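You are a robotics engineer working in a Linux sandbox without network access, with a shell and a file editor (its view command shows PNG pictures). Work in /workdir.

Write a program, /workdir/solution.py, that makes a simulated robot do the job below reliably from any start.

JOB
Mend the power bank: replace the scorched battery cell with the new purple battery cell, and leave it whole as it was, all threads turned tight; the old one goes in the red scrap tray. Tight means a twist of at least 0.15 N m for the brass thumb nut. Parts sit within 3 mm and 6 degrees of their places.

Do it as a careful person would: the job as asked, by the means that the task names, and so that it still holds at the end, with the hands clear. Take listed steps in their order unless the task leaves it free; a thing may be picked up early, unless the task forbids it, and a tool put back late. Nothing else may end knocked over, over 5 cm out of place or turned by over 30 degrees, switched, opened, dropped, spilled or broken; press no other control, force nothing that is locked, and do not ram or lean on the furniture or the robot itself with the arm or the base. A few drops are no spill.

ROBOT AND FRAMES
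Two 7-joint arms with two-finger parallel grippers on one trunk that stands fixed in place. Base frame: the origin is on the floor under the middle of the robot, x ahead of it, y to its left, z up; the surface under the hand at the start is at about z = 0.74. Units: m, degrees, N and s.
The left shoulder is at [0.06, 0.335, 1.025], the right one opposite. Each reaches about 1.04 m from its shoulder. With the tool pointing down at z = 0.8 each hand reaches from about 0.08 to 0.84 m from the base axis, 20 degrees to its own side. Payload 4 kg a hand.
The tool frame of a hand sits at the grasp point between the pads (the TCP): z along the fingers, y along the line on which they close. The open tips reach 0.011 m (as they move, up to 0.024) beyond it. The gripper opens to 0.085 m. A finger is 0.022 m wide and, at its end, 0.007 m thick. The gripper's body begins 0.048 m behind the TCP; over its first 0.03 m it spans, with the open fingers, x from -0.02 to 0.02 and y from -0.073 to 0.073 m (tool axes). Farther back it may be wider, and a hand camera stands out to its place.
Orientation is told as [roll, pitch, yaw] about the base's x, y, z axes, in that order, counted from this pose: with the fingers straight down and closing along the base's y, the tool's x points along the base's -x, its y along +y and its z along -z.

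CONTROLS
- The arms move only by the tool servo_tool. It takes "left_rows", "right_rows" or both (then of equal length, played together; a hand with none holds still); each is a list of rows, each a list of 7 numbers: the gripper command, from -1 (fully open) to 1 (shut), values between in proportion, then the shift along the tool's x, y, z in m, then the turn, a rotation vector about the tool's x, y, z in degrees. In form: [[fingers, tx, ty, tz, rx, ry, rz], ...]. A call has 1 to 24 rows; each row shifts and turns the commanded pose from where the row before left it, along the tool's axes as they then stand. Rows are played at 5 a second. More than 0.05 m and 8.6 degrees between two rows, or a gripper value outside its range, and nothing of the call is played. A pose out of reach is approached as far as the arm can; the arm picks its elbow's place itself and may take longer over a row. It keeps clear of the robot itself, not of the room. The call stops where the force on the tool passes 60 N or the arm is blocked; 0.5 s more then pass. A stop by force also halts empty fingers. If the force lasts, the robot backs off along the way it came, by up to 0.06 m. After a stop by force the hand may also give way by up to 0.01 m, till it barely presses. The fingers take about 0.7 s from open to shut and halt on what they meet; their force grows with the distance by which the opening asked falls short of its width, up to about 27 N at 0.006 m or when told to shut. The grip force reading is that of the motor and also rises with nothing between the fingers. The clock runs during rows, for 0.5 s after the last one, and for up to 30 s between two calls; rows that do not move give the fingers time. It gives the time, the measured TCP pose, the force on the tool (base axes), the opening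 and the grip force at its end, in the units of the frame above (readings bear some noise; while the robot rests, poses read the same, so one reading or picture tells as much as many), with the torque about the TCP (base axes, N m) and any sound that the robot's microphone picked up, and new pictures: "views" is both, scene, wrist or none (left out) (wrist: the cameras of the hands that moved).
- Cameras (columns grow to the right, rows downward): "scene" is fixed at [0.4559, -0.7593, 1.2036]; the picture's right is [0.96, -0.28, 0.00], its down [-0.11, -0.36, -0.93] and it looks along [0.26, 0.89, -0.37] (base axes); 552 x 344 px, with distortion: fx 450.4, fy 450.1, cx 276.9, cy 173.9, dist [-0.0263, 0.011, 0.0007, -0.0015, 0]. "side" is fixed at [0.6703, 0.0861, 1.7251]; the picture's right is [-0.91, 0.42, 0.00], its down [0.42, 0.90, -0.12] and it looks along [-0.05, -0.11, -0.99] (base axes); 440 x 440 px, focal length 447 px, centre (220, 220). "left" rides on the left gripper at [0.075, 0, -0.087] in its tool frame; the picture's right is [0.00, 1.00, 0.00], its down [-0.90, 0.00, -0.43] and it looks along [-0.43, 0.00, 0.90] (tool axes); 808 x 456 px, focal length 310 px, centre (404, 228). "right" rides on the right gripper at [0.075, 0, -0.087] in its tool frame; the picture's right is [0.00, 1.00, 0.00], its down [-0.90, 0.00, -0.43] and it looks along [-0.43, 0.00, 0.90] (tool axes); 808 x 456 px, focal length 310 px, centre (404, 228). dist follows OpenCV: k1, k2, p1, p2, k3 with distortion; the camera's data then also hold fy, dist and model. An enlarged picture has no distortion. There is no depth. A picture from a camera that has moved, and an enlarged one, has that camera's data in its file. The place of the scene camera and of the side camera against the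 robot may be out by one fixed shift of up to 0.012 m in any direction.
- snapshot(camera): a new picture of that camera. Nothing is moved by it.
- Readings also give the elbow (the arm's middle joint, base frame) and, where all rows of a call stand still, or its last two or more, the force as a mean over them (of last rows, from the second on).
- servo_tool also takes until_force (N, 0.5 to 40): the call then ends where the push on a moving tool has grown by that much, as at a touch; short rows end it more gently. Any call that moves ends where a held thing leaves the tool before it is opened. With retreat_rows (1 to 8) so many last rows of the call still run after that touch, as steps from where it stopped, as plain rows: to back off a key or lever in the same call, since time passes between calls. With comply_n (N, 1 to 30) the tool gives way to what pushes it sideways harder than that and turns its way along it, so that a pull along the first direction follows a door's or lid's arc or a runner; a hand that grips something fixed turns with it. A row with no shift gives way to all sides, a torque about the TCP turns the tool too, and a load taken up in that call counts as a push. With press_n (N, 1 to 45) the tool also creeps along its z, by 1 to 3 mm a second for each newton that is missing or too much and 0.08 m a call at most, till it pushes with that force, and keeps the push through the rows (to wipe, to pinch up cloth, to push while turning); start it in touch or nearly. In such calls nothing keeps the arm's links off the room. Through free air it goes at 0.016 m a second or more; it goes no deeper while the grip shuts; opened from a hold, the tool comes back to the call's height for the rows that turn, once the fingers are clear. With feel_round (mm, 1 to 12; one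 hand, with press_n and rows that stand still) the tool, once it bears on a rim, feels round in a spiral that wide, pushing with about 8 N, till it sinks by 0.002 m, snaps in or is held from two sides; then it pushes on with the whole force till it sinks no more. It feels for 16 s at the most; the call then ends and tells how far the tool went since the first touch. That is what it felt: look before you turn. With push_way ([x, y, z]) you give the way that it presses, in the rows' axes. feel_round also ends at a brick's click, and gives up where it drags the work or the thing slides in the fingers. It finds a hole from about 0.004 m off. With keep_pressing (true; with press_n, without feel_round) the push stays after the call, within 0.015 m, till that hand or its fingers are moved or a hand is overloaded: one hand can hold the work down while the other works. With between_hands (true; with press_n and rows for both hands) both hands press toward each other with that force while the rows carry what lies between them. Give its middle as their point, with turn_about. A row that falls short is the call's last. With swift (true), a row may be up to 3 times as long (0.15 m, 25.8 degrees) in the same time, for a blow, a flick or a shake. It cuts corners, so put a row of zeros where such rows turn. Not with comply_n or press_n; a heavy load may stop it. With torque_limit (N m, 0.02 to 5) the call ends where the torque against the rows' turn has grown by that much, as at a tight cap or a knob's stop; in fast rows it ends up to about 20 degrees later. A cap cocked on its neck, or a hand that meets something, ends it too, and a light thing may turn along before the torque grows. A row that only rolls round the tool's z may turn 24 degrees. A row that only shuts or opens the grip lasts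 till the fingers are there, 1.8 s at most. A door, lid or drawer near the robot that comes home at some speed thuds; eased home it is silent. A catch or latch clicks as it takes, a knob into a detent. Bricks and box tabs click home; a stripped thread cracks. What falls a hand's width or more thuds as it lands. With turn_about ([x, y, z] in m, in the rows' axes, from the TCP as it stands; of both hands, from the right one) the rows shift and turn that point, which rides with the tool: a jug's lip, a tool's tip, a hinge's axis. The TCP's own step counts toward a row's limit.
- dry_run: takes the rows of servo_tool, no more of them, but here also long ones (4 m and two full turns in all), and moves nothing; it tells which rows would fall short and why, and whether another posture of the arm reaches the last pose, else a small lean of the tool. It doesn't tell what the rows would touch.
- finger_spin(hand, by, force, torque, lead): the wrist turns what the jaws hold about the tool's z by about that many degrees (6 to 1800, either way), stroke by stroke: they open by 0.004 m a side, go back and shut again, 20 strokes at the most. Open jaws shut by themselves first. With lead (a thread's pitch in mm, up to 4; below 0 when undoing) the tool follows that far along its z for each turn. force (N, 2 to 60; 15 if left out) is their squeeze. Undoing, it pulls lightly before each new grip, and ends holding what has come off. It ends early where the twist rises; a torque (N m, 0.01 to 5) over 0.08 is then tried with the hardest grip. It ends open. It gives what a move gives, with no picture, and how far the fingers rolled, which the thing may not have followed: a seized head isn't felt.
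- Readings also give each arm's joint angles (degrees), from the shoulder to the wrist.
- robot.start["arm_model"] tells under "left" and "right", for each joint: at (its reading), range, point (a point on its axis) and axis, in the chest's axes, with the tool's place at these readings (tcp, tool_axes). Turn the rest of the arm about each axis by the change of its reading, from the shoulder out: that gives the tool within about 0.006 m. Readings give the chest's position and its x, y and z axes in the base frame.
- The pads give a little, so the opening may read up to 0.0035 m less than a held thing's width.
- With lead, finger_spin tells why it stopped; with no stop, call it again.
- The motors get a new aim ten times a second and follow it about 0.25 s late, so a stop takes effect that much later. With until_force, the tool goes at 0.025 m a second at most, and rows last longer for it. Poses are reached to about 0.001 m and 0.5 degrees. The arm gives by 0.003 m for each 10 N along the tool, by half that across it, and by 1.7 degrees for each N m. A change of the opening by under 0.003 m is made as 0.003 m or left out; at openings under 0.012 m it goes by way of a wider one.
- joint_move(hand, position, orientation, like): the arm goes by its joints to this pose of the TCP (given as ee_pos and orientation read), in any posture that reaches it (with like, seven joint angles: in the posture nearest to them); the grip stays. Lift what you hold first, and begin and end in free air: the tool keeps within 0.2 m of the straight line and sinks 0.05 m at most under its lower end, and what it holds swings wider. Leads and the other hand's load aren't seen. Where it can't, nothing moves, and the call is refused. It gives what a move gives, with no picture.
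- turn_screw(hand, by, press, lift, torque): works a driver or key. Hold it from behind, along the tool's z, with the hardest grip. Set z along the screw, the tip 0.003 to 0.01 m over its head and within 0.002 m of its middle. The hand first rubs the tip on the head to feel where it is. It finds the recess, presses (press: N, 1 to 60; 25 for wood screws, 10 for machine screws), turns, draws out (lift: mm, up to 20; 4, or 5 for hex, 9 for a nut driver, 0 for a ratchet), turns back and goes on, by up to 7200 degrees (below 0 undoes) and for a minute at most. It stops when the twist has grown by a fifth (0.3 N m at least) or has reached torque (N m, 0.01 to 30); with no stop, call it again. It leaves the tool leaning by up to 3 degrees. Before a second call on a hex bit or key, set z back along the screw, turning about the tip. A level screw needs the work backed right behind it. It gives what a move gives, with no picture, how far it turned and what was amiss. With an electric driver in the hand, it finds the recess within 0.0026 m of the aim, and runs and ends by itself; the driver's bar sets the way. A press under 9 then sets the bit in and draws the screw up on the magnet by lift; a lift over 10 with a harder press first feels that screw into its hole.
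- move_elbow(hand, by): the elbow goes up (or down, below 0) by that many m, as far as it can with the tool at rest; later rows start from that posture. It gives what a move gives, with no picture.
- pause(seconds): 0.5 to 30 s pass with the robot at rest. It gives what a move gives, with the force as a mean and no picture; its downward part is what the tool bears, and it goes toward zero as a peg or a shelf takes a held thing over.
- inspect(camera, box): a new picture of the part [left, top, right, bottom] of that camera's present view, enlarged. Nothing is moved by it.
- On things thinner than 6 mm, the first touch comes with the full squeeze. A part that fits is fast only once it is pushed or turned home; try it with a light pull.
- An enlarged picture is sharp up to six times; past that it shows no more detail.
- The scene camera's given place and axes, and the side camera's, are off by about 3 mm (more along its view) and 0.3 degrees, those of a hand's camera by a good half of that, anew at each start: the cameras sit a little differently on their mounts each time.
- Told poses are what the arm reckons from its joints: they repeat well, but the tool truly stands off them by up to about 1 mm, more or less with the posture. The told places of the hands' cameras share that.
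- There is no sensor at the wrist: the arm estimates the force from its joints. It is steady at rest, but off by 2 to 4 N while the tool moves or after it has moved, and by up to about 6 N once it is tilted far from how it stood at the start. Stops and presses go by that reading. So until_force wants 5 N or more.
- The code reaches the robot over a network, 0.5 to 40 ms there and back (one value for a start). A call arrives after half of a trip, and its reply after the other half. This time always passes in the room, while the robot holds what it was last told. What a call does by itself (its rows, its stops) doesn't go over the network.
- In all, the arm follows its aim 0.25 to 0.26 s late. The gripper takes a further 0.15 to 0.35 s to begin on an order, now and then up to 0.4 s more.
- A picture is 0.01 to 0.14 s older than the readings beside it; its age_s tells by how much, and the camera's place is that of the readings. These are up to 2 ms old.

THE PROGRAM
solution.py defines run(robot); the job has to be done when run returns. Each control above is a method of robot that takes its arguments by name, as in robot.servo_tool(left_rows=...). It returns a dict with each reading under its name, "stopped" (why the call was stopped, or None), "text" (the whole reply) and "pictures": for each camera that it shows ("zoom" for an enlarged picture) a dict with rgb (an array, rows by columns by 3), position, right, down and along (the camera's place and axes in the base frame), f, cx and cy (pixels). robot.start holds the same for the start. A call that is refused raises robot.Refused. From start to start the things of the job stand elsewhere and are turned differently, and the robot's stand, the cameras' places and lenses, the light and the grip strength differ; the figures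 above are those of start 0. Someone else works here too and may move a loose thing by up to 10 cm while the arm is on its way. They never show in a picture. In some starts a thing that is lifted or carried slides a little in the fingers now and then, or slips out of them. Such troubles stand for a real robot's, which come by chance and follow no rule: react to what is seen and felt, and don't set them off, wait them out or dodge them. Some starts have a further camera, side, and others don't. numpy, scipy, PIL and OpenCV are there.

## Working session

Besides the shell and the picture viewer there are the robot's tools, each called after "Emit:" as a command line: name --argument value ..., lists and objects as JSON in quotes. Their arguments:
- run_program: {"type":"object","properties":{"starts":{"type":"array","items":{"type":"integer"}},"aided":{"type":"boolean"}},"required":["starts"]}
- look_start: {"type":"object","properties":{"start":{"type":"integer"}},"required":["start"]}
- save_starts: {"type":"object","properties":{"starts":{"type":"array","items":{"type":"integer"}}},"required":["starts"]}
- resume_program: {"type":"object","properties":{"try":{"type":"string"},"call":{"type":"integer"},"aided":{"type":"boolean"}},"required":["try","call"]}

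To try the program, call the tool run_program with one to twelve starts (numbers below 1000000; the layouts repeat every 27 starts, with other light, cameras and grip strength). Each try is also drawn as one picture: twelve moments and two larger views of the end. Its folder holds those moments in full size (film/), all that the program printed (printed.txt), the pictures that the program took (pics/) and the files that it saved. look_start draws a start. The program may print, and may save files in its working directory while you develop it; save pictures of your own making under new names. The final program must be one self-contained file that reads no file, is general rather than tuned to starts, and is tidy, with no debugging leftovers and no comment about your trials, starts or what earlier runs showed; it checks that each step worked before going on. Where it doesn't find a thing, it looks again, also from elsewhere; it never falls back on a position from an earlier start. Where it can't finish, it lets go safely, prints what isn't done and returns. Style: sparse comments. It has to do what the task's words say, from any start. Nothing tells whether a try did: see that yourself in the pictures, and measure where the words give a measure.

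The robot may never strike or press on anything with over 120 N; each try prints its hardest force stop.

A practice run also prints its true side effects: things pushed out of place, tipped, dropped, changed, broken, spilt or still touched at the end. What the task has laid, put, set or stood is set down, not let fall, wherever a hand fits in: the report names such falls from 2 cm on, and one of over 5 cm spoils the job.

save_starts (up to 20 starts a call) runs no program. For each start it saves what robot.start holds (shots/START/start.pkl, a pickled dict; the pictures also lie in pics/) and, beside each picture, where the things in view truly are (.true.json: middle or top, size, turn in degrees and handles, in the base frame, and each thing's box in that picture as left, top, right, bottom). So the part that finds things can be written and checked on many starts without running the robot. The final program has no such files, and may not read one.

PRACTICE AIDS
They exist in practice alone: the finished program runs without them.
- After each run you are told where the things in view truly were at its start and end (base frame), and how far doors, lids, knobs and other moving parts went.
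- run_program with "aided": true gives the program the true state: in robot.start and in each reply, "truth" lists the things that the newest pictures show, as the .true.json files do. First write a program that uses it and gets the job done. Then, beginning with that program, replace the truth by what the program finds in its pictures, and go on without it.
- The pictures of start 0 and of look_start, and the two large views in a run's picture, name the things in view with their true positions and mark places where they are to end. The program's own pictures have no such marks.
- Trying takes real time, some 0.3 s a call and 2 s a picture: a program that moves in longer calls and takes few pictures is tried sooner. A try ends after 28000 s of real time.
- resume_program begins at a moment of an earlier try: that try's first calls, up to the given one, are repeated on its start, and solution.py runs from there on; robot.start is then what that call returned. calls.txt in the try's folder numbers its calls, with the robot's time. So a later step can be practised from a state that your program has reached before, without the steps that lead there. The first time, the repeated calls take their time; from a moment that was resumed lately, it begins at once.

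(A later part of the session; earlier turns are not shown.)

```bash
cd /workdir && ls runs | tail -12; for s in 328 339; do echo == $s; grep -E 'DROP|LOCATED|>> (make_room|lay|turn_over|shut_round)|   grip|!! ' runs/039_start$s/log.txt | cut -c1-200 | tail -32 | head -24; done
```

```text
038_start333
038_start334
038_start335
039_start325
039_start328
039_start335
039_start336
039_start337
039_start338
039_start339
039_start340
039_start341
== 328
[ 547 1157.7] >> shut_round bank
[ 569 1209.7] LOCATED nut True  [  2.19 -63.29  35.95   0.11   0.17  82.13] tilt 0 true 0 err 3
[ 569 1209.7]    grip -4.3 right [  0.    -0.    27.38 180.     0.   -30.  ] 35
[ 569 1209.7] >> make_room nut
[ 569 1209.7]    grip 1.0 right [  -0.   -121.     43.58  180.      0.     90.  ] 52
[ 574 1226.4] >> shut_round bank
[ 596 1276.7] LOCATED nut True  [  1.98 -62.79  36.27   0.32   0.34  82.28] tilt 0 true 0 err 3
[ 596 1276.7]    grip -3.2 right [  0.     0.    27.38 180.     0.   -30.  ] 35
[ 596 1276.7] >> make_room nut
[ 596 1276.7]    grip 1.0 right [  -0.   -121.     43.58  180.      0.     90.  ] 52
[ 601 1294.0] >> shut_round bank
[ 623 1345.3] LOCATED nut True  [  2.14 -63.4   35.91  -0.51   0.61 111.93] tilt 1 true 0 err 3
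[ 623 1345.3]    grip -5.0 right [   0.      0.     27.38 -180.      0.   -150.  ] 35
[ 623 1345.3] >> make_room nut
[ 623 1345.3]    grip 1.0 right [  -0.   -121.     43.58 -180.      0.    -90.  ] 52
[ 628 1363.5] >> shut_round bank
[ 650 1413.4] LOCATED nut True  [  1.43 -63.01  35.93   0.01  -0.22  81.97] tilt 0 true 0 err 3
[ 650 1413.4]    grip -4.3 right [  0.     0.    27.38 180.     0.   180.  ] 35
[ 650 1413.4] >> make_room nut
[ 650 1413.4]    grip 1.1 right [  -0.   -121.     43.58 -180.      0.    -90.  ] 52
[ 655 1429.3] >> shut_round bank
[ 677 1477.7] LOCATED nut True  [  1.72 -63.31  35.91   0.3   -0.52  -8.07] tilt 1 true 0 err 3
[ 677 1477.7]    grip -4.7 right [  0.     0.    27.38 180.     0.    30.  ] 35
[ 677 1477.7] >> make_room nut
== 339
[ 349  897.5]    grip 1.1 left [ -0.   121.    43.58 180.     0.   -90.  ] 52
[ 354  921.2] >> shut_round bank
[ 374  961.7] LOCATED nut True  [   1.75  103.21   36.08   -0.15   -0.07 -117.45] tilt 0 true 0 err 3
[ 385  988.7] LOCATED new cell True  [ 170.79 -227.19   11.42   -6.89    0.    -96.92] tilt 7 true 5 err 1
[ 385  988.7]    grip -3.6 left [  0.    -0.    27.38 180.     0.    30.  ] 35
[ 385  988.7] >> make_room nut
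[ 385  988.7]    grip 1.1 left [ -0.   121.    43.58 180.     0.   -90.  ] 52
[ 390 1011.0] >> shut_round bank
[ 410 1052.5] LOCATED nut True  [   1.71  103.07   36.      0.77   -0.59 -117.66] tilt 1 true 0 err 3
[ 421 1076.3] LOCATED new cell True  [ 181.97 -230.7    11.11   -6.72    0.    -97.85] tilt 7 true 5 err 1
[ 424 1084.7]    grip -4.7 left [  0.     0.    27.38 180.     0.    60.  ] 35
[ 424 1084.7] >> make_room nut
[ 424 1084.7]    grip 1.1 left [ -0.   121.    43.58 180.     0.   -90.  ] 52
[ 429 1101.8] >> shut_round bank
[ 449 1143.1] LOCATED nut True  [   1.76  103.32   35.87   -0.19   -0.5  -117.54] tilt 1 true 0 err 3
[ 460 1166.4] LOCATED new cell True  [ 195.07 -234.19   11.62   -6.94    0.    -99.18] tilt 7 true 5 err 2
[ 463 1177.0]    grip -4.8 left [  0.    -0.    27.38 180.     0.   180.  ] 35
[ 463 1177.0] >> make_room nut
[ 463 1177.0]    grip 1.1 left [ -0.   121.    43.58 180.     0.   -90.  ] 52
[ 468 1195.6] >> shut_round bank
[ 488 1238.3] LOCATED nut True  [  2.52 103.08  35.95   0.34  -0.82 -87.72] tilt 1 true 0 err 3
[ 502 1274.5] LOCATED new cell True  [ 209.19 -236.66   11.26   -6.25    0.    -99.64] tilt 6 true 5 err 1
[ 505 1277.8]    grip -4.8 left [  0.     0.    27.38 180.     0.    30.  ] 35
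[ 505 1277.8] >> make_room nut
```

```bash
cd /workdir && grep -E 'DROP|judge|LOCATED|fit#.* nut' runs/039_start339/log.txt | cut -c1-230 | sed -n 1,200p | grep -n -B22 -m1 'LOCATED nut True  \[   1' | cut -c1-220; grep -n 'NUT_Z\|NUT_HEIGHT\|PLATE_Z\|MAT_Z' src/c_parts.py | head
```

```text
174-[ 349  897.5]    judge [72, 73, 74, 75] [ 726.56 -105.93  756.19    5.86    9.87   87.6 ] 0.66 1.86
175-[ 349  897.5]    judge [72, 73, 74, 75] [ 726.31 -105.92  756.54    6.02   -6.27   86.38] 0.66 1.87
176-[ 349  897.5] LOCATED new cell True  [ 158.42 -224.99   11.12   -6.7     0.    -96.24] tilt 7 true 5 err 1
177-[ 363  935.0] fit#81 nut pic [76] play 9 score 0.89 [ 518.87  -28.15  747.3     1.07   -2.8  -154.61] moved [ 9.94 -0.2   0.09  0.27  0.27 14.96] ERR [-0.9  0.1  2.8] yaw 7.4 tilt 0 0.0s
178-[ 371  950.9]    judge [77, 78, 79, 80] [ 533.21  210.39  745.      0.      0.   -125.69] 0.23 0.23
179-[ 371  950.9]    judge [77, 78, 79, 80] [ 537.81  213.16  785.11    0.54   -0.25 -103.76] 0.92 2.07
180-[ 371  950.9]    judge [77, 78, 79, 80] [526.29 213.54 750.37   0.    45.   -24.44] 0.08 0.08
181-[ 371  950.9]    judge [77, 78, 79, 80] [537.6  213.05 785.1   -1.28  -0.76 -51.28] 0.92 2.06
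182-[ 371  950.9]    judge [77, 78, 79, 80] [542.92 225.76 756.7  136.94  90.     0.  ] 0.09 0.09
183-[ 371  950.9]    judge [77, 78, 79, 80] [ 537.84  213.44  785.05    0.5     0.68 -110.62] 0.91 2.06
184-[ 371  950.9]    judge [77, 78, 79, 80] [535.89 214.13 762.47 180.    45.    54.31] 0.07 0.07
185-[ 371  950.9]    judge [77, 78, 79, 80] [537.06 213.19 801.78 177.19  -2.13  60.87] 0.71 1.94
186-[ 371  950.9]    judge [77, 78, 79, 80] [533.21 210.39 758.   180.     0.    65.56] 0.23 0.23
187-[ 371  950.9]    judge [77, 78, 79, 80] [537.59 213.28 801.47 178.72   0.96  75.93] 0.71 1.94
188-[ 371  950.9]    judge [77, 78, 79, 80] [536.94 207.71 762.47 180.   -45.   144.31] 0.07 0.07
189-[ 371  950.9]    judge [77, 78, 79, 80] [536.99 213.28 801.82 178.14   4.26 158.54] 0.71 1.94
190-[ 371  950.9]    judge [77, 78, 79, 80] [517.6  220.78 756.7  155.56 -90.     0.  ] 0.09 0.09
191-[ 371  950.9]    judge [77, 78, 79, 80] [ 537.8   213.13  785.23    0.77    0.11 -148.2 ] 0.91 2.06
192-[ 371  950.9]    judge [77, 78, 79, 80] [ 529.28  203.93  750.37    0.    -45.   -125.69] 0.08 0.08
193-[ 371  950.9]    judge [77, 78, 79, 80] [ 537.84  213.38  785.22   -0.21    0.27 -110.15] 0.92 2.07
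194-[ 373  961.7] fit#82 nut pic [81] play 20 score 0.65 [ 538.15  212.37  784.29   -0.21    0.27 -109.39] moved [ 0.85  0.64 -0.92 -0.   -0.    0.76] ERR [ 0.2 -0.7  0.8] yaw 4.6 tilt 0 0.1s
195-[ 374  961.7] fit#83 nut pic [82] play 9 score 1.00 [ 537.34  212.96  781.08   -0.15   -0.07 -113.88] moved [-0.27 -0.94 -3.22  0.08 -0.32 -4.49] ERR [-0.6 -0.  -2.4] yaw 0.1 tilt 0 0.1s
196:[ 374  961.7] LOCATED nut True  [   1.75  103.21   36.08   -0.15   -0.07 -117.45] tilt 0 true 0 err 3
6:CELL_Z, CELL_RADIUS, PLATE_Z, DIVIDER_Z = 13.25, 9.3, 4, 22.75
8:NUT_Z, NUT_HEIGHT, THREAD_LENGTH, PITCH = 39, 13, 5, 0.8
30:    shape.box(both(20.07), both(134), (0, PLATE_Z - 0.8), 4)
```

```bash
cd /workdir && cat src/c_parts.py
```

```text
# ---------------------------------------------------------------- the things of the job (mm)

SLOTS, PIN_Y, STUD_Y = (-71, 0, 71), 35.5, 121
CELL_Z, CELL_RADIUS, PLATE_Z, DIVIDER_Z = 13.25, 9.3, 4, 22.75
MARK_X, MARK_Y, MARK_Z = -14.5, 13.07, 4.45
NUT_Z, NUT_HEIGHT, THREAD_LENGTH, PITCH = 39, 13, 5, 0.8


def cell_shape(colour):
    shape = Shape()
    shape.rod((0, -30, 0), (0, 29, 0), CELL_RADIUS, 26)
    shape.hoop((0, -32.8, 0), 3.42, -1)
    shape.hoop((0, -31.9, 0), 8.6, -1)
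    shape.hoop((0, -24.35, 0), CELL_RADIUS)
    shape.hoop((0, 31.9, 0), 9.2, 1)
    shape.solid(both(8.9), both(31), both(2.2))
    shape.solid(both(2.2), both(31), both(8.9))
    shape.solid(both(6.4), both(31), both(6.4))
    shape.patch(colour, (-3, 3), (-16, -2, 3, 18, 24), 5)
    if colour == "purple":
        shape.patch("red", (-2.5, 0, 2.5), (-28,), 7.8)
    return shape


def base_shape(filled):
    """The bank's base, with sound cells in the slots named."""
    shape = Shape(1.5)
    shape.box(both(20.07), both(134), (0, PLATE_Z - 0.8), 4)
    for k in (-1, 1):
        shape.box(both(16.87), (k * 105.15, k * 133.8), (0, 35.4), 2)
        shape.box(both(12.93), (k * PIN_Y - 1.9, k * PIN_Y + 1.9), (0, DIVIDER_Z))
        shape.ring((0, k * PIN_Y, 33.75), 0.88, 8)
        shape.rod((0, k * STUD_Y, 38.5), (0, k * STUD_Y, 46), 2.5, 6)
        shape.solid(both(1.7), (k * STUD_Y - 1.7, k * STUD_Y + 1.7), (0, 49))
        shape.solid(both(0.7), (k * PIN_Y - 0.7, k * PIN_Y + 0.7), (0, 33.75))
        shape.patch("dark", both(9), (k * 111, k * 128), 35.4)
    for slot in SLOTS:
        for i, j in itertools.product((-1, 1), repeat=2):
            shape.box((i * 9.33, i * 11.32), (slot + j * 19.1, slot + j * 31.33), (0, 15.6), 3)
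            corner = np.array([MARK_X + i * 0.9, slot - MARK_Y + j * 0.9, MARK_Z])
            shape.line(corner, corner + 2.3 * i * X, size=1.6)
            shape.line(corner, corner + 2.3 * j * Y, size=1.6)
        shape.rect((MARK_X - 0.9, MARK_X + 0.9), (slot + MARK_Y - 3.2, slot + MARK_Y + 3.2), MARK_Z)
        if slot in filled:
            shape.rod((0, slot - 28, CELL_Z), (0, slot + 29, CELL_Z), CELL_RADIUS + 0.1, 24)
            for y, end in ((-31.35, -1), (-24.2, 0), (31.95, 1)):
                shape.hoop((0, slot + y, CELL_Z), CELL_RADIUS + 0.1, end)
            shape.solid(both(8.8), (slot - 31, slot + 31), (0, CELL_Z + 2))
            shape.solid(both(6.4), (slot - 31, slot + 31), (0, CELL_Z + 6.4))
    return shape


def cover_shape():
    shape = Shape(4)
    shape.solid(both(20.1), both(134), (0, 35))
    shape.rect(both(12.8), (0.15, 89.6), 35.6)
    for k in (-1, 1):
        shape.line((k * 20.1, -134, 35), (k * 20.1, 134, 35), face=-k * X)  # a bevel blurs the near edge
        shape.line((-20.1, k * 134, 35), (20.1, k * 134, 35), 1.5)
        shape.ring((0, k * STUD_Y, 35), 3.25, 10)
    shape.patch("dark", (-11, -1, 11), (3, 87), 35)
    shape.patch("light", both(8), (-20, -55, -90), 35)
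    return shape


def retainer_shape():
    shape = Shape(3)
    shape.box(both(12.15), both(102.5), (0, 6))
    for k in (-1, 1):
        shape.ring((0, k * PIN_Y, 6), 2.42, 16)
    shape.patch("light", both(7), (-92, -75, -55, -20, 20, 55, 75, 92), 6)
    return shape


def board_shape():
    shape = Shape(2)
    shape.box(both(15.1), both(65), (0, 1.6))
    shape.box(both(13.05), both(12.95), (0, 6.6))
    shape.box(both(10.4), (-62.2, -47.9), (0, 5.85))
    for k in (-1, 1):
        shape.ring((0, k * PIN_Y, 1.6), 2.45, 12)
    shape.patch("green", both(9), (-42, -25, 25, 40), 1.6)
    shape.patch("yellow", both(5), (-58, -53), 5.85)
    return shape


def nut_shape():
    shape = Shape(1.6)
    corners = [12.62 * np.array([np.cos(a), np.sin(a), 0]) for a in np.arange(13) * np.pi / 6]
    for a, b in zip(corners, corners[1:]):
        shape.line(a + 13 * Z, b + 13 * Z)
        shape.line(a + 4.1 * Z, b + 4.1 * Z, 3, face=a + b)
    shape.ring((0, 0, 13), 2.74)
    shape.solid(both(11.7), both(4), (4.1, 13))
    shape.solid(both(4), both(11.7), (4.1, 13))
    shape.solid(both(8.7), both(8.7), (4.1, 13))
    shape.solid(both(5), both(5), (0, 13))
    shape.patch("yellow", both(6), both(6), 13)
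    return shape


def whole_cover():
    """The whole shapes have the edges that show however a part lies."""
    shape = Shape(4)
    shape.prism([(20, 0), (20, 35), (-20, 35), (-20, 0), (-18, 0), (-18, 33), (18, 33), (18, 0)], both(134))
    shape.solid(both(20), both(134), (33, 35))
    for k in (-1, 1):
        shape.solid((k * 18, k * 20), both(134), (0, 35))
        shape.bore(k * STUD_Y, 3.25, (33, 35))
    shape.patch("light", both(8), (-20, -55, -90, 105), 34)
    return shape


def whole_retainer():
    shape = Shape(3)
    shape.cuboid(both(12.1), both(102.5), (0, 6))
    for y in both(PIN_Y):
        shape.bore(y, 2.42, (0, 6))
    shape.patch("light", both(6), (-92, -75, -55, -20, 20, 55, 75, 92), 3)
    return shape


def whole_board():
    shape = Shape(3)
    shape.cuboid(both(15.1), both(65), (0, 1.6))
    shape.cuboid(both(13), both(13), (1.6, 6.6))
    shape.cuboid(both(10.4), (-62.2, -47.9), (1.6, 5.85))
    for y in both(PIN_Y):
        shape.bore(y, 2.45, (0, 1.6))
    shape.patch("green", both(9), (-42, -25, 25, 40, 58), 0.8)
    return shape


def whole_nut():
    shape = Shape()
    shape.solids = nut_shape().solids
    shape.drum(12.4, (4.1, 13), 40)
    shape.drum(7, (0, 4.1), 24)
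    shape.bore(0, 2.74, (0, 13))
    shape.patch("brass", (-7, 0, 7), both(5), 8.5)
    return shape


def stud_shape():
    """A stud's end as it stands out of the cover, from the cover's top."""
    shape = Shape()
    shape.rod((0, 0, 2), (0, 0, 7.5), 2.5, 10)
    shape.ring((0, 0, 10), 1.55, 16)
    shape.solid(both(1.7), both(1.7), (0, 10))
    return shape


def tray_shape():
    shape = Shape(3)
    for k in (-1, 1):
        shape.line((k * 39.5, -50, 25), (k * 39.5, 50, 25))
        shape.line((-30, k * 59.5, 25), (30, k * 59.5, 25), 2)
        shape.solid((k * 35, k * 39.5), both(59.5), (0, 25))
        shape.solid(both(39.5), (k * 55, k * 59.5), (0, 25))
    shape.patch("red", (-27, 0, 27), (-46, -15, 15, 46), 18)
    return shape


def cradle_shape():
    shape = Shape(2)
    shape.box(both(22), both(30), (0, 3))
    for i, j in itertools.product((-1, 1), repeat=2):
        shape.solid((i * 8, i * 18), (j * 18, j * 27), (0, 11))
    shape.patch("pink", (-15, 0, 15), (-12, 0, 12), 3)
    return shape


def mat_shape():
    shape = Shape(6)
    shape.box(both(125), both(260), (-5, 0))
    shape.patch("blue", both(110), np.linspace(-245, 245, 9), 0)
    return shape


def tip_reach(gap):
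    """How far the fingertips stand beyond the TCP at an opening."""
    return np.sqrt(57.15 ** 2 - (gap / 2 - 4.9) ** 2) - 32.8


@functools.lru_cache(None)
def finger_shape(gap):
    shape, inner, tip = Shape(), gap / 2, tip_reach(gap)
    for k in (-1, 1):
        shape.solid(both(11), (k * inner, k * (inner + 7)), (tip - 38, tip))
        shape.solid(both(8), (k * inner, k * (inner + 12)), (tip - 36, tip - 5))
        shape.solid(both(14), (k * inner, k * (inner + 22)), (tip - 50, tip - 36))
        shape.solid(both(20), (k * (inner / 2 + 5), k * (inner / 2 + 58)), (-85, tip - 47))
    shape.solid(both(20), both(40), (-85, -50))
    return shape


@functools.lru_cache(None)
def hand_points(gap):
    """Points on the fingers, the wrist and the camera, in the tool frame."""
    wrist, camera = block(both(40), both(40), (-250, -85)), block((50, 100), both(62), (-130, -74))
    return np.vstack([finger_shape(gap).skin(12 * MM), wrist.skin(40 * MM), camera.skin(30 * MM)])


def fingertip_shape(gap):
    """The outline of the open fingertips as the hand's camera sees it."""
    shape, tip = Shape(1), tip_reach(gap) + 0.9
    for k in (-1, 1):
        y = k * (gap / 2 + 0.5)
        shape.line((-7.4, y, tip), (6.4, y, tip))
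        shape.line((-11.5, y, tip - 5), (-11.5, y, tip - 33), 2)
        shape.line((10.5, y + k * 6.4, tip - 4), (10.5, y + k * 6.4, tip - 12))
        shape.line((9.5, y + k * 2, tip - 2.15), (9.5, y + k * 6, tip - 2.15), 0.5)
    shape.solid(both(20), both(40), (-85, -50))
    return shape
```

```bash
cd /workdir && grep -E 'DROP|LOCATED|>> (make_room|lay|turn_over|shut_round|close_on)|   grip|!! ' runs/039_start337/log.txt | cut -c1-170 | tail -52 | head -44
```

```text
[ 403  976.3]    grip -14.8 left [ -0.     0.    12.02 180.     0.   180.  ] 76
[ 403  976.3] >> make_room scorched cell
[ 403  976.3]    grip 3.1 left [ -0.   121.    43.58 180.     0.   -90.  ] 52
[ 408  997.0] >> shut_round bank
[ 414 1006.7] !! scrap_cell the scorched cell first had to be brought clear
[ 428 1033.5] LOCATED scorched cell True  [  38.4   152.17    9.3     0.      0.   -134.74] tilt 0 true 30 err 0
[ 431 1036.3]    grip 2.6 left [  0.     0.    18.69 180.     0.    90.  ] 28
[ 431 1036.3]    grip 2.6 left [  0.     0.    18.69 180.     0.    90.  ] 28
[ 431 1036.3] >> close_on scorched cell
[ 431 1036.3]    grip 2.6 left [  0.     0.    18.69 180.     0.    90.  ] 28
[ 448 1068.7]    grip 0.4 left [  6.6    0.    11.59 180.   -54.   180.  ] 76
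[ 448 1068.7] >> close_on new cell
[ 448 1068.7]    grip 0.4 left [  6.6    0.    11.59 180.   -54.   180.  ] 76
[ 463 1092.5]    grip 5.1 left [ -0.    -0.    18.69 180.     0.   -90.  ] 28
[ 467 1098.2]    grip 5.1 left [ -0.    -0.    18.69 180.     0.   -90.  ] 28
[ 467 1098.2] >> close_on new cell
[ 467 1098.2]    grip 5.1 left [ -0.    -0.    18.69 180.     0.   -90.  ] 28
[ 494 1137.6]    grip 4.9 left [  0.     0.    23.81 180.     0.    90.  ] 35
[ 494 1137.6]    grip 4.9 left [  0.     0.    23.81 180.     0.    90.  ] 35
[ 499 1145.8]    grip 4.9 left [  0.     0.    23.81 180.     0.    90.  ] 35
[ 499 1145.8] >> close_on retainer
[ 499 1145.8]    grip 4.9 left [  0.     0.    23.81 180.     0.    90.  ] 35
[ 511 1162.3] DROP retainer level [30.4  -4.9  33.69  0.4   0.2   9.87]
[ 511 1162.3] !! bring_home harness dropped the retainer (level)
[ 511 1162.3] !! put_on harness dropped the retainer (level)
[ 526 1203.9] LOCATED retainer True  [38.76 -5.42  4.15  6.22  1.35  1.98] tilt 6 true 0 err 5
[ 526 1203.9]    grip 0.5 left [   0.     88.     22.16 -180.      0.    -90.  ] 31
[ 531 1217.9] >> shut_round retainer
[ 534 1222.5] !! shut_round the fingers missed the retainer
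[ 534 1222.5] !! set_right the fingers missed the retainer
[ 534 1222.5] !! recover the fingers missed the retainer
[ 549 1264.9] LOCATED retainer True  [38.21 -4.48  4.04  6.05  2.49  2.16] tilt 7 true 0 err 5
[ 549 1264.9]    grip -8.2 left [   0.     21.93   21.74 -180.    -12.    -90.  ] 35
[ 549 1264.9] >> make_room retainer
[ 549 1264.9]    grip 6.9 left [ -0.   121.    43.58 180.     0.   -90.  ] 52
[ 554 1279.1] >> shut_round bank
[ 573 1326.8] LOCATED retainer True  [56.02 -5.22  3.73  4.85  3.02  1.57] tilt 6 true 0 err 4
[ 573 1326.8]    grip 7.2 left [ -0.    21.93  21.74 180.    12.    90.  ] 35
[ 578 1337.2] >> shut_round retainer
[ 581 1341.6] !! shut_round the fingers missed the retainer
[ 581 1341.6] !! set_right the fingers missed the retainer
[ 581 1341.6] !! recover the fingers missed the retainer
[ 586 1349.1]    grip 2.6 left [  0.    18.    22.16 180.     0.    90.  ] 35
[ 591 1361.5] >> shut_round retainer
```

```bash
cd /workdir && grep -E 'DROP|LOCATED|>> (make_room|lay|turn_over|shut_round|close_on)|   grip|!! ' runs/039_start325/log.txt | cut -c1-170 | tail -30
```

```text
[ 357  924.2] >> lay left
[ 387 1003.8] LOCATED board True  [-123.02   96.52   12.      0.44   77.45    0.27] tilt 77 None
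[ 387 1003.8]    grip 7.5 left [-28.45  34.     0.8  -90.    -0.   -90.  ] 13
[ 392 1023.0] >> shut_round board
[ 396 1030.5] >> lay left
[ 424 1103.9] LOCATED board True  [-123.11   51.39   10.28   -1.07   73.06   -1.19] tilt 73 None
[ 424 1103.9]    grip 7.5 left [-28.45  34.     0.8   90.    -0.    90.  ] 13
[ 429 1124.2] >> shut_round board
[ 433 1131.0] >> lay left
[ 454 1181.8] LOCATED board True  [-119.99   17.76   14.58  178.75  -74.68 -178.81] tilt 105 None
[ 454 1181.8]    grip 7.5 left [ 28.45  34.     0.8   90.    -0.   -90.  ] 13
[ 459 1202.1] >> shut_round board
[ 463 1209.4] >> lay left
[ 494 1300.8] LOCATED board True  [-122.5   194.99   14.49   -3.56  -74.28 -176.79] tilt 74 None
[ 494 1300.8]    grip 7.6 left [ 28.45 -34.     0.8   90.     0.   -90.  ] 13
[ 499 1321.2] >> shut_round board
[ 503 1327.9] >> lay left
[ 530 1405.5] LOCATED board True  [-122.98   61.86   13.84    3.96  -76.37  176.34] tilt 76 None
[ 530 1405.5]    grip 7.5 left [ 28.45 -34.     0.8   90.     0.   -90.  ] 13
[ 535 1425.3] >> shut_round board
[ 539 1432.0] >> lay left
[ 569 1516.9] LOCATED board True  [-122.84  191.42   12.4     5.76  -76.14  174.63] tilt 76 None
[ 569 1516.9]    grip 7.5 left [ 28.45  34.     0.8  -90.     0.    90.  ] 13
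[ 574 1535.5] >> shut_round board
[ 578 1542.2] >> lay left
[ 606 1619.2] LOCATED board True  [-122.68   26.55   11.3    11.31  -75.34  170.03] tilt 76 None
[ 606 1619.2]    grip 7.5 left [ 28.45 -34.     0.8   90.     0.   -90.  ] 13
[ 611 1638.5] >> shut_round board
[ 615 1645.0] >> lay left
[ 624 1662.9] !! recover the board cannot be laid straight
```

```bash
cd /workdir && grep -nE 'DROP|LOCATED|>> (make_room|lay|turn_over|shut_round)|!! ' runs/039_start325/log.txt | cut -c1-170 | grep -A16 'DROP board'; grep -E 'judge' runs/039_start325/log.txt | awk '$1=="[" && $2==387' | sort -k12 -n | cut -c1-150 | tail -3
```

```text
462:[ 293  737.1] DROP board over [-140.17 -109.13  117.97 -179.7    -0.1   -89.96]
463:[ 293  737.1] !! park harness dropped the board (over)
464:[ 293  737.1] !! take_off harness dropped the board (over)
502:[ 309  785.1] LOCATED board True  [-122.11   -7.76   14.52    3.53   74.24    3.21] tilt 74 None
511:[ 314  807.7] >> shut_round board
516:[ 318  815.0] >> lay left
581:[ 348  899.7] LOCATED board True  [-123.76  114.55   10.18    2.06   75.75    1.79] tilt 76 None
590:[ 353  917.6] >> shut_round board
595:[ 357  924.2] >> lay left
660:[ 387 1003.8] LOCATED board True  [-123.02   96.52   12.      0.44   77.45    0.27] tilt 77 None
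669:[ 392 1023.0] >> shut_round board
674:[ 396 1030.5] >> lay left
737:[ 424 1103.9] LOCATED board True  [-123.11   51.39   10.28   -1.07   73.06   -1.19] tilt 73 None
746:[ 429 1124.2] >> shut_round board
751:[ 433 1131.0] >> lay left
795:[ 454 1181.8] LOCATED board True  [-119.99   17.76   14.58  178.75  -74.68 -178.81] tilt 105 None
804:[ 459 1202.1] >> shut_round board
[ 387 1003.8]    judge [64, 65, 66, 67] [ 584.73  282.43  754.04 -165.57  -73.16  167.37] 0.53 1.85
[ 387 1003.8]    judge [64, 65, 66, 67] [ 584.87  281.99  754.58 -167.77  -73.33  169.26] 0.55 1.87
[ 387 1003.8]    judge [64, 65, 66, 67] [ 584.99  281.35  755.28 -175.77  -73.29  176.72] 0.60 1.91
```

```bash
cd /workdir && awk '$2>=526 && $2<=535' runs/039_start337/log.txt | cut -c1-170 | head -40; awk '$2>=581 && $2<=660' runs/039_start337/log.txt | grep -E 'LOCATED|fit#.*retainer|!! (shut|rec)|   grip|gap' | cut -c1-190 | head -30
```

```text
[ 526 1203.9] fit#153 retainer pic [113] play 20 score 1.00 [681.18  96.05 745.02   0.15   0.07   2.19] moved [ 0.87 -0.64 -1.2   0.03  0.02  0.05] ERR [0.2 0.  0. ] yaw 
[ 526 1203.9] fit#154 retainer pic [113] play 9 score 0.97 [681.23  93.59 749.15   6.22   1.35   2.21] moved [-0.05 -2.45  4.14  6.07  1.28  0.02] ERR [ 0.3 -2.7  4.1] ya
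[ 526 1203.9] LOCATED retainer True  [38.76 -5.42  4.15  6.22  1.35  1.98] tilt 6 true 0 err 5
[ 526 1203.9] >> set_right retainer
[ 526 1203.9] >> choose_grip retainer
[ 526 1203.9]    grip 0.5 left [   0.     88.     22.16 -180.      0.    -90.  ] 31
[ 527 1209.9]    L servo_ 10  [439.4 398.8 982.8] [-0.2, 0.1, -180.0] F [-0.4, 0.0, 1.2] gap 84.8 q7 12.4    
[ 528 1212.1]    L joint_ 0  [439.8 400.2 979.7] [-0.4, 0.0, 180.0] F [-0.4, 0.3, 2.1] gap 84.8 q7 8.6    
[ 529 1212.8]    R joint_ 0  [ 440.6 -399.6  979.7] [0.1, -0.1, -179.7] F [-2.1, 0.3, 0.9] gap 85.1 q7 9.0    
[ 530 1214.4]    L servo_ 1  [439.7 400.1 979.9] [-0.1, -0.2, 180.0] F [-0.5, 0.1, 3.4] gap 31.1 q7 8.9    
[ 531 1217.9]    L servo_ 14  [680.1 171.  832.2] [1.4, -5.9, 92.0] F [1.0, 0.7, 1.4] gap 31.1 q7 60.1    
[ 531 1217.9] >> shut_round retainer
[ 532 1219.0]    L servo_ 3  [679.9 174.6 806.8] [1.4, -5.9, 92.1] F [-0.1, 0.7, 1.5] gap 31.1 q7 59.5    
[ 533 1221.4]    L servo_ 9 {'until_force': 6} [679.4 177.4 782.2] [1.4, -5.9, 92.1] F [-0.6, 0.1, 1.9] gap 31.1 q7 59.1    
[ 534 1222.5]    L servo_ 1  [678.7 176.4 782.3] [1.4, -5.9, 92.1] F [-0.3, 1.0, 1.2] gap 0.0 q7 59.0    
[ 534 1222.5] !! shut_round the fingers missed the retainer
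[ 534 1222.5] !! set_right the fingers missed the retainer
[ 534 1222.5] !! recover the fingers missed the retainer
[ 534 1222.5] >> recover
[ 535 1223.6]    L servo_ 1  [678.7 176.4 782.3] [1.4, -5.9, 92.1] F [-0.5, 0.8, 1.2] gap 10.1 q7 59.0    
[ 581 1341.6]    L servo_ 1  [681.3 113.7 775.8] [-2.7, -7.4, -87.5] F [1.1, 3.0, 4.1] gap 0.0 q7 -99.4 stopped in row 1 (left hand): the held thing left the tool; the commanded pose is now 
[ 581 1341.6] !! shut_round the fingers missed the retainer
[ 581 1341.6] !! recover the fingers missed the retainer
[ 582 1342.7]    L servo_ 1  [681.1 113.6 775.9] [-2.7, -7.4, -87.5] F [0.1, 3.2, 2.2] gap 10.1 q7 -99.4    
[ 583 1344.0]    L servo_ 4  [681.4 113.6 826.4] [-2.6, -7.4, -87.5] F [-1.4, 0.8, 0.1] gap 10.1 q7 -100.5    
[ 584 1347.5]    L servo_ 14  [625.7 128.4 976.9] [4.3, 11.2, -179.4] F [0.4, 0.2, 0.7] gap 10.1 q7 -22.8    
[ 585 1349.1]    L servo_ 1  [625.6 128.3 976.6] [4.3, 11.2, -179.4] F [0.5, 0.7, 0.9] gap 85.1 q7 -22.8    
[ 586 1349.1] fit#177 retainer pic [124] play 9 score 0.97 [673.11  94.   750.47   5.82   1.74   5.64] moved [-8.11  0.11  1.31  0.8  -1.    3.41] ERR [ 0.2 -1.3  5.5] yaw -0.5 tilt 0 0.1s
[ 586 1349.1]    grip 2.6 left [  0.    18.    22.16 180.     0.    90.  ] 35
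[ 587 1355.0]    L servo_ 10  [438.9 399.9 979.6] [0.0, 0.3, -179.8] F [-0.5, -0.6, 1.0] gap 85.1 q7 9.5    
[ 588 1355.9]    L joint_ 0  [440.  399.9 979.6] [0.0, 0.2, -179.8] F [0.5, -0.9, 1.9] gap 85.1 q7 8.5    
[ 589 1356.7]    R joint_ 0  [ 439.6 -399.5  980.6] [0.0, 0.1, -179.8] F [-1.8, 0.4, 0.3] gap 85.1 q7 8.9    
[ 590 1358.0]    L servo_ 1  [439.9 399.9 980.1] [0.0, 0.2, -179.8] F [0.7, 0.2, 2.6] gap 34.4 q7 8.6    
[ 591 1361.5]    L servo_ 14  [672.6 104.3 823.2] [-2.1, 5.7, -84.6] F [0.5, 0.4, 1.8] gap 34.4 q7 -111.7    
[ 592 1362.7]    L servo_ 3  [671.4 106.3 798.6] [-2.1, 5.6, -84.7] F [-0.4, 0.1, 1.1] gap 34.4 q7 -111.3    
[ 593 1364.8]    L servo_ 8 {'until_force': 6} [670.1 109.3 773.8] [-2.1, 5.6, -84.6] F [0.1, -1.0, 2.8] gap 34.7 q7 -111.1    
[ 594 1366.4]    L servo_ 1  [671.  108.9 775.6] [-1.8, 6.0, -84.6] F [0.2, 0.0, 2.7] gap 0.0 q7 -111.3 stopped in row 1 (left hand): the held thing left the tool; the commanded pose is now 
[ 594 1366.4] !! shut_round the fingers missed the retainer
[ 594 1366.4] !! recover the fingers missed the retainer
[ 595 1367.5]    L servo_ 1  [670.9 108.9 775.8] [-1.8, 6.0, -84.6] F [0.6, 0.2, 2.7] gap 10.1 q7 -111.3    
[ 596 1368.9]    L servo_ 4  [670.6 109.1 826. ] [-1.8, 6.0, -84.6] F [0.5, 0.4, 1.3] gap 10.1 q7 -111.4    
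[ 597 1372.6]    L servo_ 15  [626.  128.5 977.1] [4.3, 11.2, -179.5] F [0.2, 1.0, 1.7] gap 10.1 q7 -21.9    
[ 598 1374.3]    L servo_ 1  [625.9 128.5 976.7] [4.3, 11.1, -179.5] F [0.0, 1.0, 1.6] gap 84.8 q7 -21.9    
[ 600 1387.5]    L servo_ 5  [538.1 105.9 885.7] [5.4, 10.9, -179.3] F [0.9, 2.5, 1.3] gap 85.1 q7 -28.6    
[ 602 1389.4]    L servo_ 6  [665.9 209.3 884.9] [2.7, 11.5, -179.4] F [0.7, 0.6, 1.2] gap 84.8 q7 -14.4    
[ 604 1392.0]    L servo_ 9  [439.6 400.  979.4] [0.1, -0.1, -179.9] F [-0.2, -0.2, 1.8] gap 84.8 q7 9.3    
[ 605 1395.0]    R servo_ 12  [669.1 -29.8 884.7] [-5.2, 10.5, 179.6] F [-1.2, -1.7, 0.5] gap 85.1 q7 -29.3    
[ 607 1403.3]    R servo_ 12  [ 439.6 -400.1  979.7] [0.0, 0.2, 179.8] F [-0.4, 2.0, 1.5] gap 85.1 q7 9.1    
[ 608 1405.9]    L servo_ 10  [621.1 111.7 975.7] [4.4, 10.8, -179.3] F [-1.0, 0.7, 0.3] gap 84.8 q7 -24.9    
[ 609 1405.9] fit#188 retainer pic [129] play 20 score 0.99 [660.14  92.86 745.     0.7    1.99   2.09] moved [ 0.87 -1.17 -1.34  0.07  0.    0.02] ERR [ 0.2 -0.2  0. ] yaw 0.1 tilt 0 0.2s
```

```bash
cd /workdir && cat src/d_view.py
```

```text
# ---------------------------------------------------------------- pictures and edge fitting

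FINEST = 4.5  # pixels
COLOURS = {  # ranges of hue, saturation and value
    "blue": ((190, 228), (0.28, 1), (0.1, 1)),
    "purple": ((238, 300), (0.18, 1), (0.12, 1)),
    "red": ((-20, 14), (0.45, 1), (0.2, 1)),
    "pink": ((-40, 14), (0.12, 0.45), (0.35, 1)),
    "brown": ((14, 42), (0.3, 1), (0.1, 0.8)),
    "yellow": ((25, 75), (0.3, 1), (0.2, 1)),
    "brass": ((25, 85), (0.35, 1), (0.1, 1)),
    "green": ((100, 180), (0.12, 1), (0.1, 1)),
    "light": ((-40, 320), (0, 0.33), (0.22, 1)),
    "dark": ((-40, 320), (0, 1), (0, 0.5)),
}


class View:
    """A picture with its camera's pose, and the things known to stand in the way."""

    def __init__(self, picture, camera, blockers=()):
        self.rgb, self.camera, self.blockers = picture["rgb"], camera, list(blockers)
        self.f, self.centre = picture["f"], np.array([picture["cx"], picture["cy"]]) - 0.5
        self.size = np.array(self.rgb.shape[1::-1])
        tone = cv2.GaussianBlur(16 * np.sqrt(self.rgb.astype(np.float32) + 6), (0, 0), 0.8)
        self.gx = cv2.Sobel(tone, -1, 1, 0, scale=1 / 8)
        self.gy = cv2.Sobel(tone, -1, 0, 1, scale=1 / 8)
        self.grain = max(0.25, float(np.median(np.linalg.norm(self.gx[::4, ::4], axis=2))))
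        self.hsv = cv2.cvtColor(cv2.GaussianBlur(self.rgb.astype(np.float32) / 255, (0, 0), 1), cv2.COLOR_RGB2HSV)
        self.hsv[..., 0] -= 360 * (self.hsv[..., 0] > 320)
        self._maps = {}

    def behind(self, things):
        view = copy.copy(self)
        view.blockers = self.blockers + things
        return view

    def project(self, points):
        q = apply(inv(self.camera), points)
        return q[..., :2] / np.maximum(q[..., 2:], 1e-3) * self.f + self.centre

    def pixels(self, points):
        """Rows and columns in a map with a blank border."""
        uv = np.clip(self.project(points) + 1.5, 0, self.size + 1).astype(np.int32)
        return uv[..., 1], uv[..., 0]

    def scale(self, point):
        """Pixels to the mm at a point."""
        return self.f * MM / max(apply(inv(self.camera), point)[2], 0.03)

    def clear(self, points, others=()):
        uv = self.project(points)
        seen = ((uv > 4) & (uv < self.size - 5)).all(1)
        for shape, T in [*self.blockers, *others]:
            seen &= ~shape.hides(apply(inv(T), points), apply(inv(T), self.camera[:3, 3]), 1.2 * MM)
        return seen

    def edges(self, shape, T, others=(), anywhere=False):
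        """The shape's edge points in sight (own frame), their normals in the picture, and which run along y."""
        eye = apply(inv(T), self.camera[:3, 3])
        points, tangents = shape.edges(eye, FINEST / self.f)
        seen = ~shape.hides(points, eye, -0.25 * MM) & (anywhere or self.clear(apply(T, points), others))
        points, tangents = points[seen], tangents[seen]
        t = self.project(apply(T, points + tangents * 1e-4)) - self.project(apply(T, points))
        t /= np.linalg.norm(t, axis=1, keepdims=True) + 1e-12
        return points, np.c_[-t[:, 1], t[:, 0]], np.abs(tangents[:, 1]) > 0.72

    def mask(self, colour):
        if colour not in self._maps:
            low, high = np.array(COLOURS[colour]).T
            mask = ((self.hsv >= low) & (self.hsv <= high)).all(2)
            if colour in ("yellow", "brass"):
                mask |= self.hsv[..., 2] > np.clip(0.93 * self.hsv[..., 2].max(), 0.7, 0.9)  # glare on the brass
            self._maps[colour] = np.pad(mask, 1)
        return self._maps[colour]

    def share(self, colour, points):
        return float(self.mask(colour)[self.pixels(points)].mean())

    def colour_match(self, shape, T, others=()):
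        """The share of the shape's patches in sight that have their colours; None if none is in sight."""
        shares = []
        for colour, points in shape.patches:
            points = apply(T, points)
            seen = self.clear(points, others)
            if seen.sum() >= 0.4 * len(seen):
                shares.append(min(1, self.share(colour, points[seen]) * (1.6 if colour == "brown" else 1)))
        return float(np.mean(shares)) if shares else None

    def edge_maps(self, blur):
        """How clearly (0 to 255) an edge runs near each pixel, for eight directions."""
        if blur not in self._maps:
            xx, xy, yy = ((a * b).sum(2) for a, b in ((self.gx, self.gx), (self.gx, self.gy), (self.gy, self.gy)))
            maps = []
            for a in np.arange(8) * np.pi / 8:
                across = np.maximum((xx - yy) * np.cos(2 * a) + 2 * xy * np.sin(2 * a), 0)
                m = across ** 2 / ((xx + yy + 1e-6) * (xx + yy + (4 * self.grain) ** 2))
                m = cv2.dilate(m.astype(np.float32), np.ones((blur, blur), np.uint8))
                maps.append(np.pad(cv2.convertScaleAbs(cv2.GaussianBlur(m, (0, 0), 0.4 * blur), alpha=255), 1))
            self._maps[blur] = np.array(maps)
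        return self._maps[blur]

    def nearest_edges(self, uv, normals, reach):
        """Offsets along the normals to the best edge within reach, and whether there is one."""
        steps = np.linspace(-reach, reach, 2 * int(2 * reach) + 3)
        along = np.c_[normals[:, 1], -normals[:, 0]]
        across = sideways = 0
        for k in (-1.5, 0, 1.5):
            at = ((uv + k * along)[:, None] + steps[:, None] * normals[:, None]).astype(np.float32)
            gx, gy = (cv2.remap(g, at[..., 0], at[..., 1], cv2.INTER_CUBIC, borderMode=cv2.BORDER_REPLICATE)
                      for g in (self.gx, self.gy))
            across = across + (gx * normals[:, :1, None] + gy * normals[:, 1:, None]) / 3
            sideways = sideways + (gx * along[:, :1, None] + gy * along[:, 1:, None]) / 3
        m, sideways = np.linalg.norm(across, axis=2), np.linalg.norm(sideways, axis=2)
        mid = m[:, 1:-1]
        peak = (mid > m[:, :-2]) & (mid >= m[:, 2:]) & (mid > 2.5 * self.grain) & (mid > 2 * sideways[:, 1:-1])
        merit = peak * np.sqrt(mid) * np.exp(-0.8 * (steps[1:-1] / reach) ** 2)
        i, best = np.arange(len(uv)), merit.argmax(1) + 1
        a, b, c = m[i, best - 1], m[i, best], m[i, best + 1]
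        fraction = np.clip(0.5 * (a - c) / np.minimum(a - 2 * b + c, -1e-6), -0.5, 0.5)
        return steps[best] + fraction * (steps[1] - steps[0]), merit.max(1) > 0


def directions(normals):
    return np.round(np.arctan2(normals[:, 1], normals[:, 0]) / np.pi * 8).astype(int) % 8


def search(shape, T, view, play, swing, step, others=(), taken=(), lie=np.eye(4)):
    """The pose that matches edges and colours best, on a grid of shifts across T's z and turns about it."""
    maps = view.edge_maps(2 * int(0.5 * step * view.scale(T[:3, 3]) + 0.3) + 1)
    ticks = step * MM * np.arange(-(play // step), play // step + 1)
    grid = np.array(list(itertools.product(ticks, ticks, [0])))
    moves = (grid @ T[:3, :3].T)[:, None]
    bias = -0.04 * np.linalg.norm(grid, axis=1) / (play * MM)
    for point in taken:
        apart = np.linalg.norm(view.project(T[:3, 3] + moves[:, 0]) - view.project(point), axis=1)
        bias -= apart < 15 * view.scale(point)
    stride = np.degrees(1.3 * step * MM / np.linalg.norm(shape.marks[:, 0], axis=1).max())
    wide, best = play > 30, (-np.inf, T)
    patches = [(colour, points[wide | view.clear(apply(T, points), others)]) for colour, points in shape.patches]
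    for angle in np.linspace(-swing, swing, 2 * int(np.ceil(swing / stride)) + 1):
        turned = T @ turn(Z, angle) @ lie
        points, normals, lengthwise = view.edges(shape, turned, others, wide)
        direction = directions(normals)
        score = bias - 0.02 * abs(angle) / max(swing, 1)
        for group in map(np.flatnonzero, (lengthwise, ~lengthwise)):
            if len(group) > 3:
                group = group[::1 + len(group) // (36 if wide else 120)]
                rows, columns = view.pixels(apply(turned, points[group]) + moves)
                score = score + maps[direction[group], rows, columns].mean(1) / 255 / 2
        for colour, points in patches:
            if len(points):
                matched = view.mask(colour)[view.pixels(apply(turned, points) + moves)]
                score = score + matched.mean(1) * 0.6 / len(patches)
        if score.max() > best[0]:
            best = score.max(), T @ pose(grid[score.argmax()]) @ turn(Z, angle) @ lie
    return best[1]


def refine(shape, T, views, slack, others=()):
    """Fit the pose to the nearest edges. Returns it with the share of edge points that were met."""
    anchor = T
    for reach in (1.6, 1.1, 0.7, 0.5, 0.5):
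        matches, groups, hits = [], [], []
        for view in views:
            points, normals, lengthwise = view.edges(shape, T, others)
            if len(points):
                scale = view.scale(apply(T, points).mean(0))
                uv = view.project(apply(T, points))
                offset, found = view.nearest_edges(uv, normals, max(1.5, reach * scale))
                target = (uv * normals).sum(1) + offset
                matches.append((view, points[found], normals[found], target[found], max(0.45, 0.2 * reach * scale)))
                groups += list(lengthwise)
                hits += list(found)
        if sum(hits) < 10:
            return T, 0.0

        def misfit(P):
            return np.concatenate([((v.project(apply(P, p)) * n).sum(1) - t) / s for v, p, n, t, s in matches])

        for _ in range(4):
            r = misfit(T)
            J = np.array([(misfit(T @ twist(1e-6 * e)) - r) / 1e-6 for e in np.eye(6)]).T
            w = 0.25 / (1 + (r / 1.5) ** 2) ** 2
            away = untwist(inv(anchor) @ T)
            T = T @ twist(-np.linalg.solve((J.T * w) @ J + np.diag(slack ** -2.0), (J.T * w) @ r + away / slack ** 2))
    groups, hits = np.array(groups), np.array(hits)
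    hits[hits] = np.abs(misfit(T)) < 2.5
    return T, min(hits[group].sum() / max(group.sum(), 8) for group in (groups, ~groups))


def fit(shape, T, views, play, swing, slack, others=(), taken=()):
    """Find a shape within play (mm) and swing (degrees) of a pose. Returns its pose and a score from 0 to 1."""
    guess, step = T, np.clip(play / 10, 0.7, 4)
    while True:
        T = search(shape, T, views[0], play, swing, step, others, taken)
        if step < 1.1:
            break
        play, step = 1.6 * step, max(0.7, step / 2.5)
        swing = min(swing, np.degrees(1.3 * play * MM / np.linalg.norm(shape.marks[:, 0], axis=1).max()))
    results = []
    for start in (T,) if len(taken) or distance(T, guess) > 12 else (T, guess):
        T, met = refine(shape, start, views, slack, others)
        colours = views[0].colour_match(shape, T, others)
        results.append((T, met if colours is None else min(met, 1.5 * colours ** 2)))
    return results[-1] if results[-1][1] > results[0][1] + 0.05 else results[0]


def agreement(shape, poses, view, step):
    """How well each of many poses, all close to the first, matches a view's edges and colours (0 to 1)."""
    def pixels(points):
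        return view.pixels(points @ poses[:, :3, :3].transpose(0, 2, 1) + poses[:, None, :3, 3])

    maps = view.edge_maps(2 * int(0.5 * step * view.scale(poses[0, :3, 3]) + 0.3) + 1)
    points, normals, lengthwise = view.edges(shape, poses[0], anywhere=True)
    seen, score = view.clear(apply(poses[0], points)), np.zeros(len(poses))
    for group in map(np.flatnonzero, (lengthwise, ~lengthwise)):
        group = group[::1 + len(group) // 50]
        matched = maps[(directions(normals[group]), *pixels(points[group]))] / 255
        score += np.where(seen[group], matched, 0.3).sum(1) * 0.36 / max(len(group), 1)
    for colour, points in shape.patches:
        seen = view.clear(apply(poses[0], points))
        score += np.where(seen, view.mask(colour)[pixels(points)], 0.6).mean(1) * 0.28 / len(shape.patches)
    return score


def climb(shape, T, views):
    """Better a rough pose in all six freedoms by random steps, the longest along the first view's line of sight."""
    random, middle = np.random.default_rng(0), pose(shape.middle())
    x, y, z = np.maximum(np.ptp(shape.bounds(), axis=0) / 2, 10 * MM)
    levers = np.array([max(y, z) / 2, max(x, z) / 1.2, max(x, y)])
    for step in (5, 5, 4, 4, 3, 3, 2, 2, 1.5, 1.5, 1, 1, 0.7):
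        steps = random.normal(0, step * MM, (1200, 7)) * random.uniform(0, 1, (1200, 7))
        steps[0] = 0
        sight = unit(apply(inv(T @ middle), views[0].camera[:3, 3]))
        moves = np.tile(np.eye(4), (len(steps), 1, 1))
        moves[:, :3, 3] = steps[:, :3] + 4 * steps[:, 6:] * sight
        moves[:, :3, :3] = Rotation.from_rotvec(steps[:, 3:6] / levers).as_matrix()
        poses = T @ middle @ moves @ inv(middle)
        scores = np.mean([agreement(shape, poses, view, step) for view in views], 0)
        T = poses[scores.argmax()]
    return T, scores.max()
```

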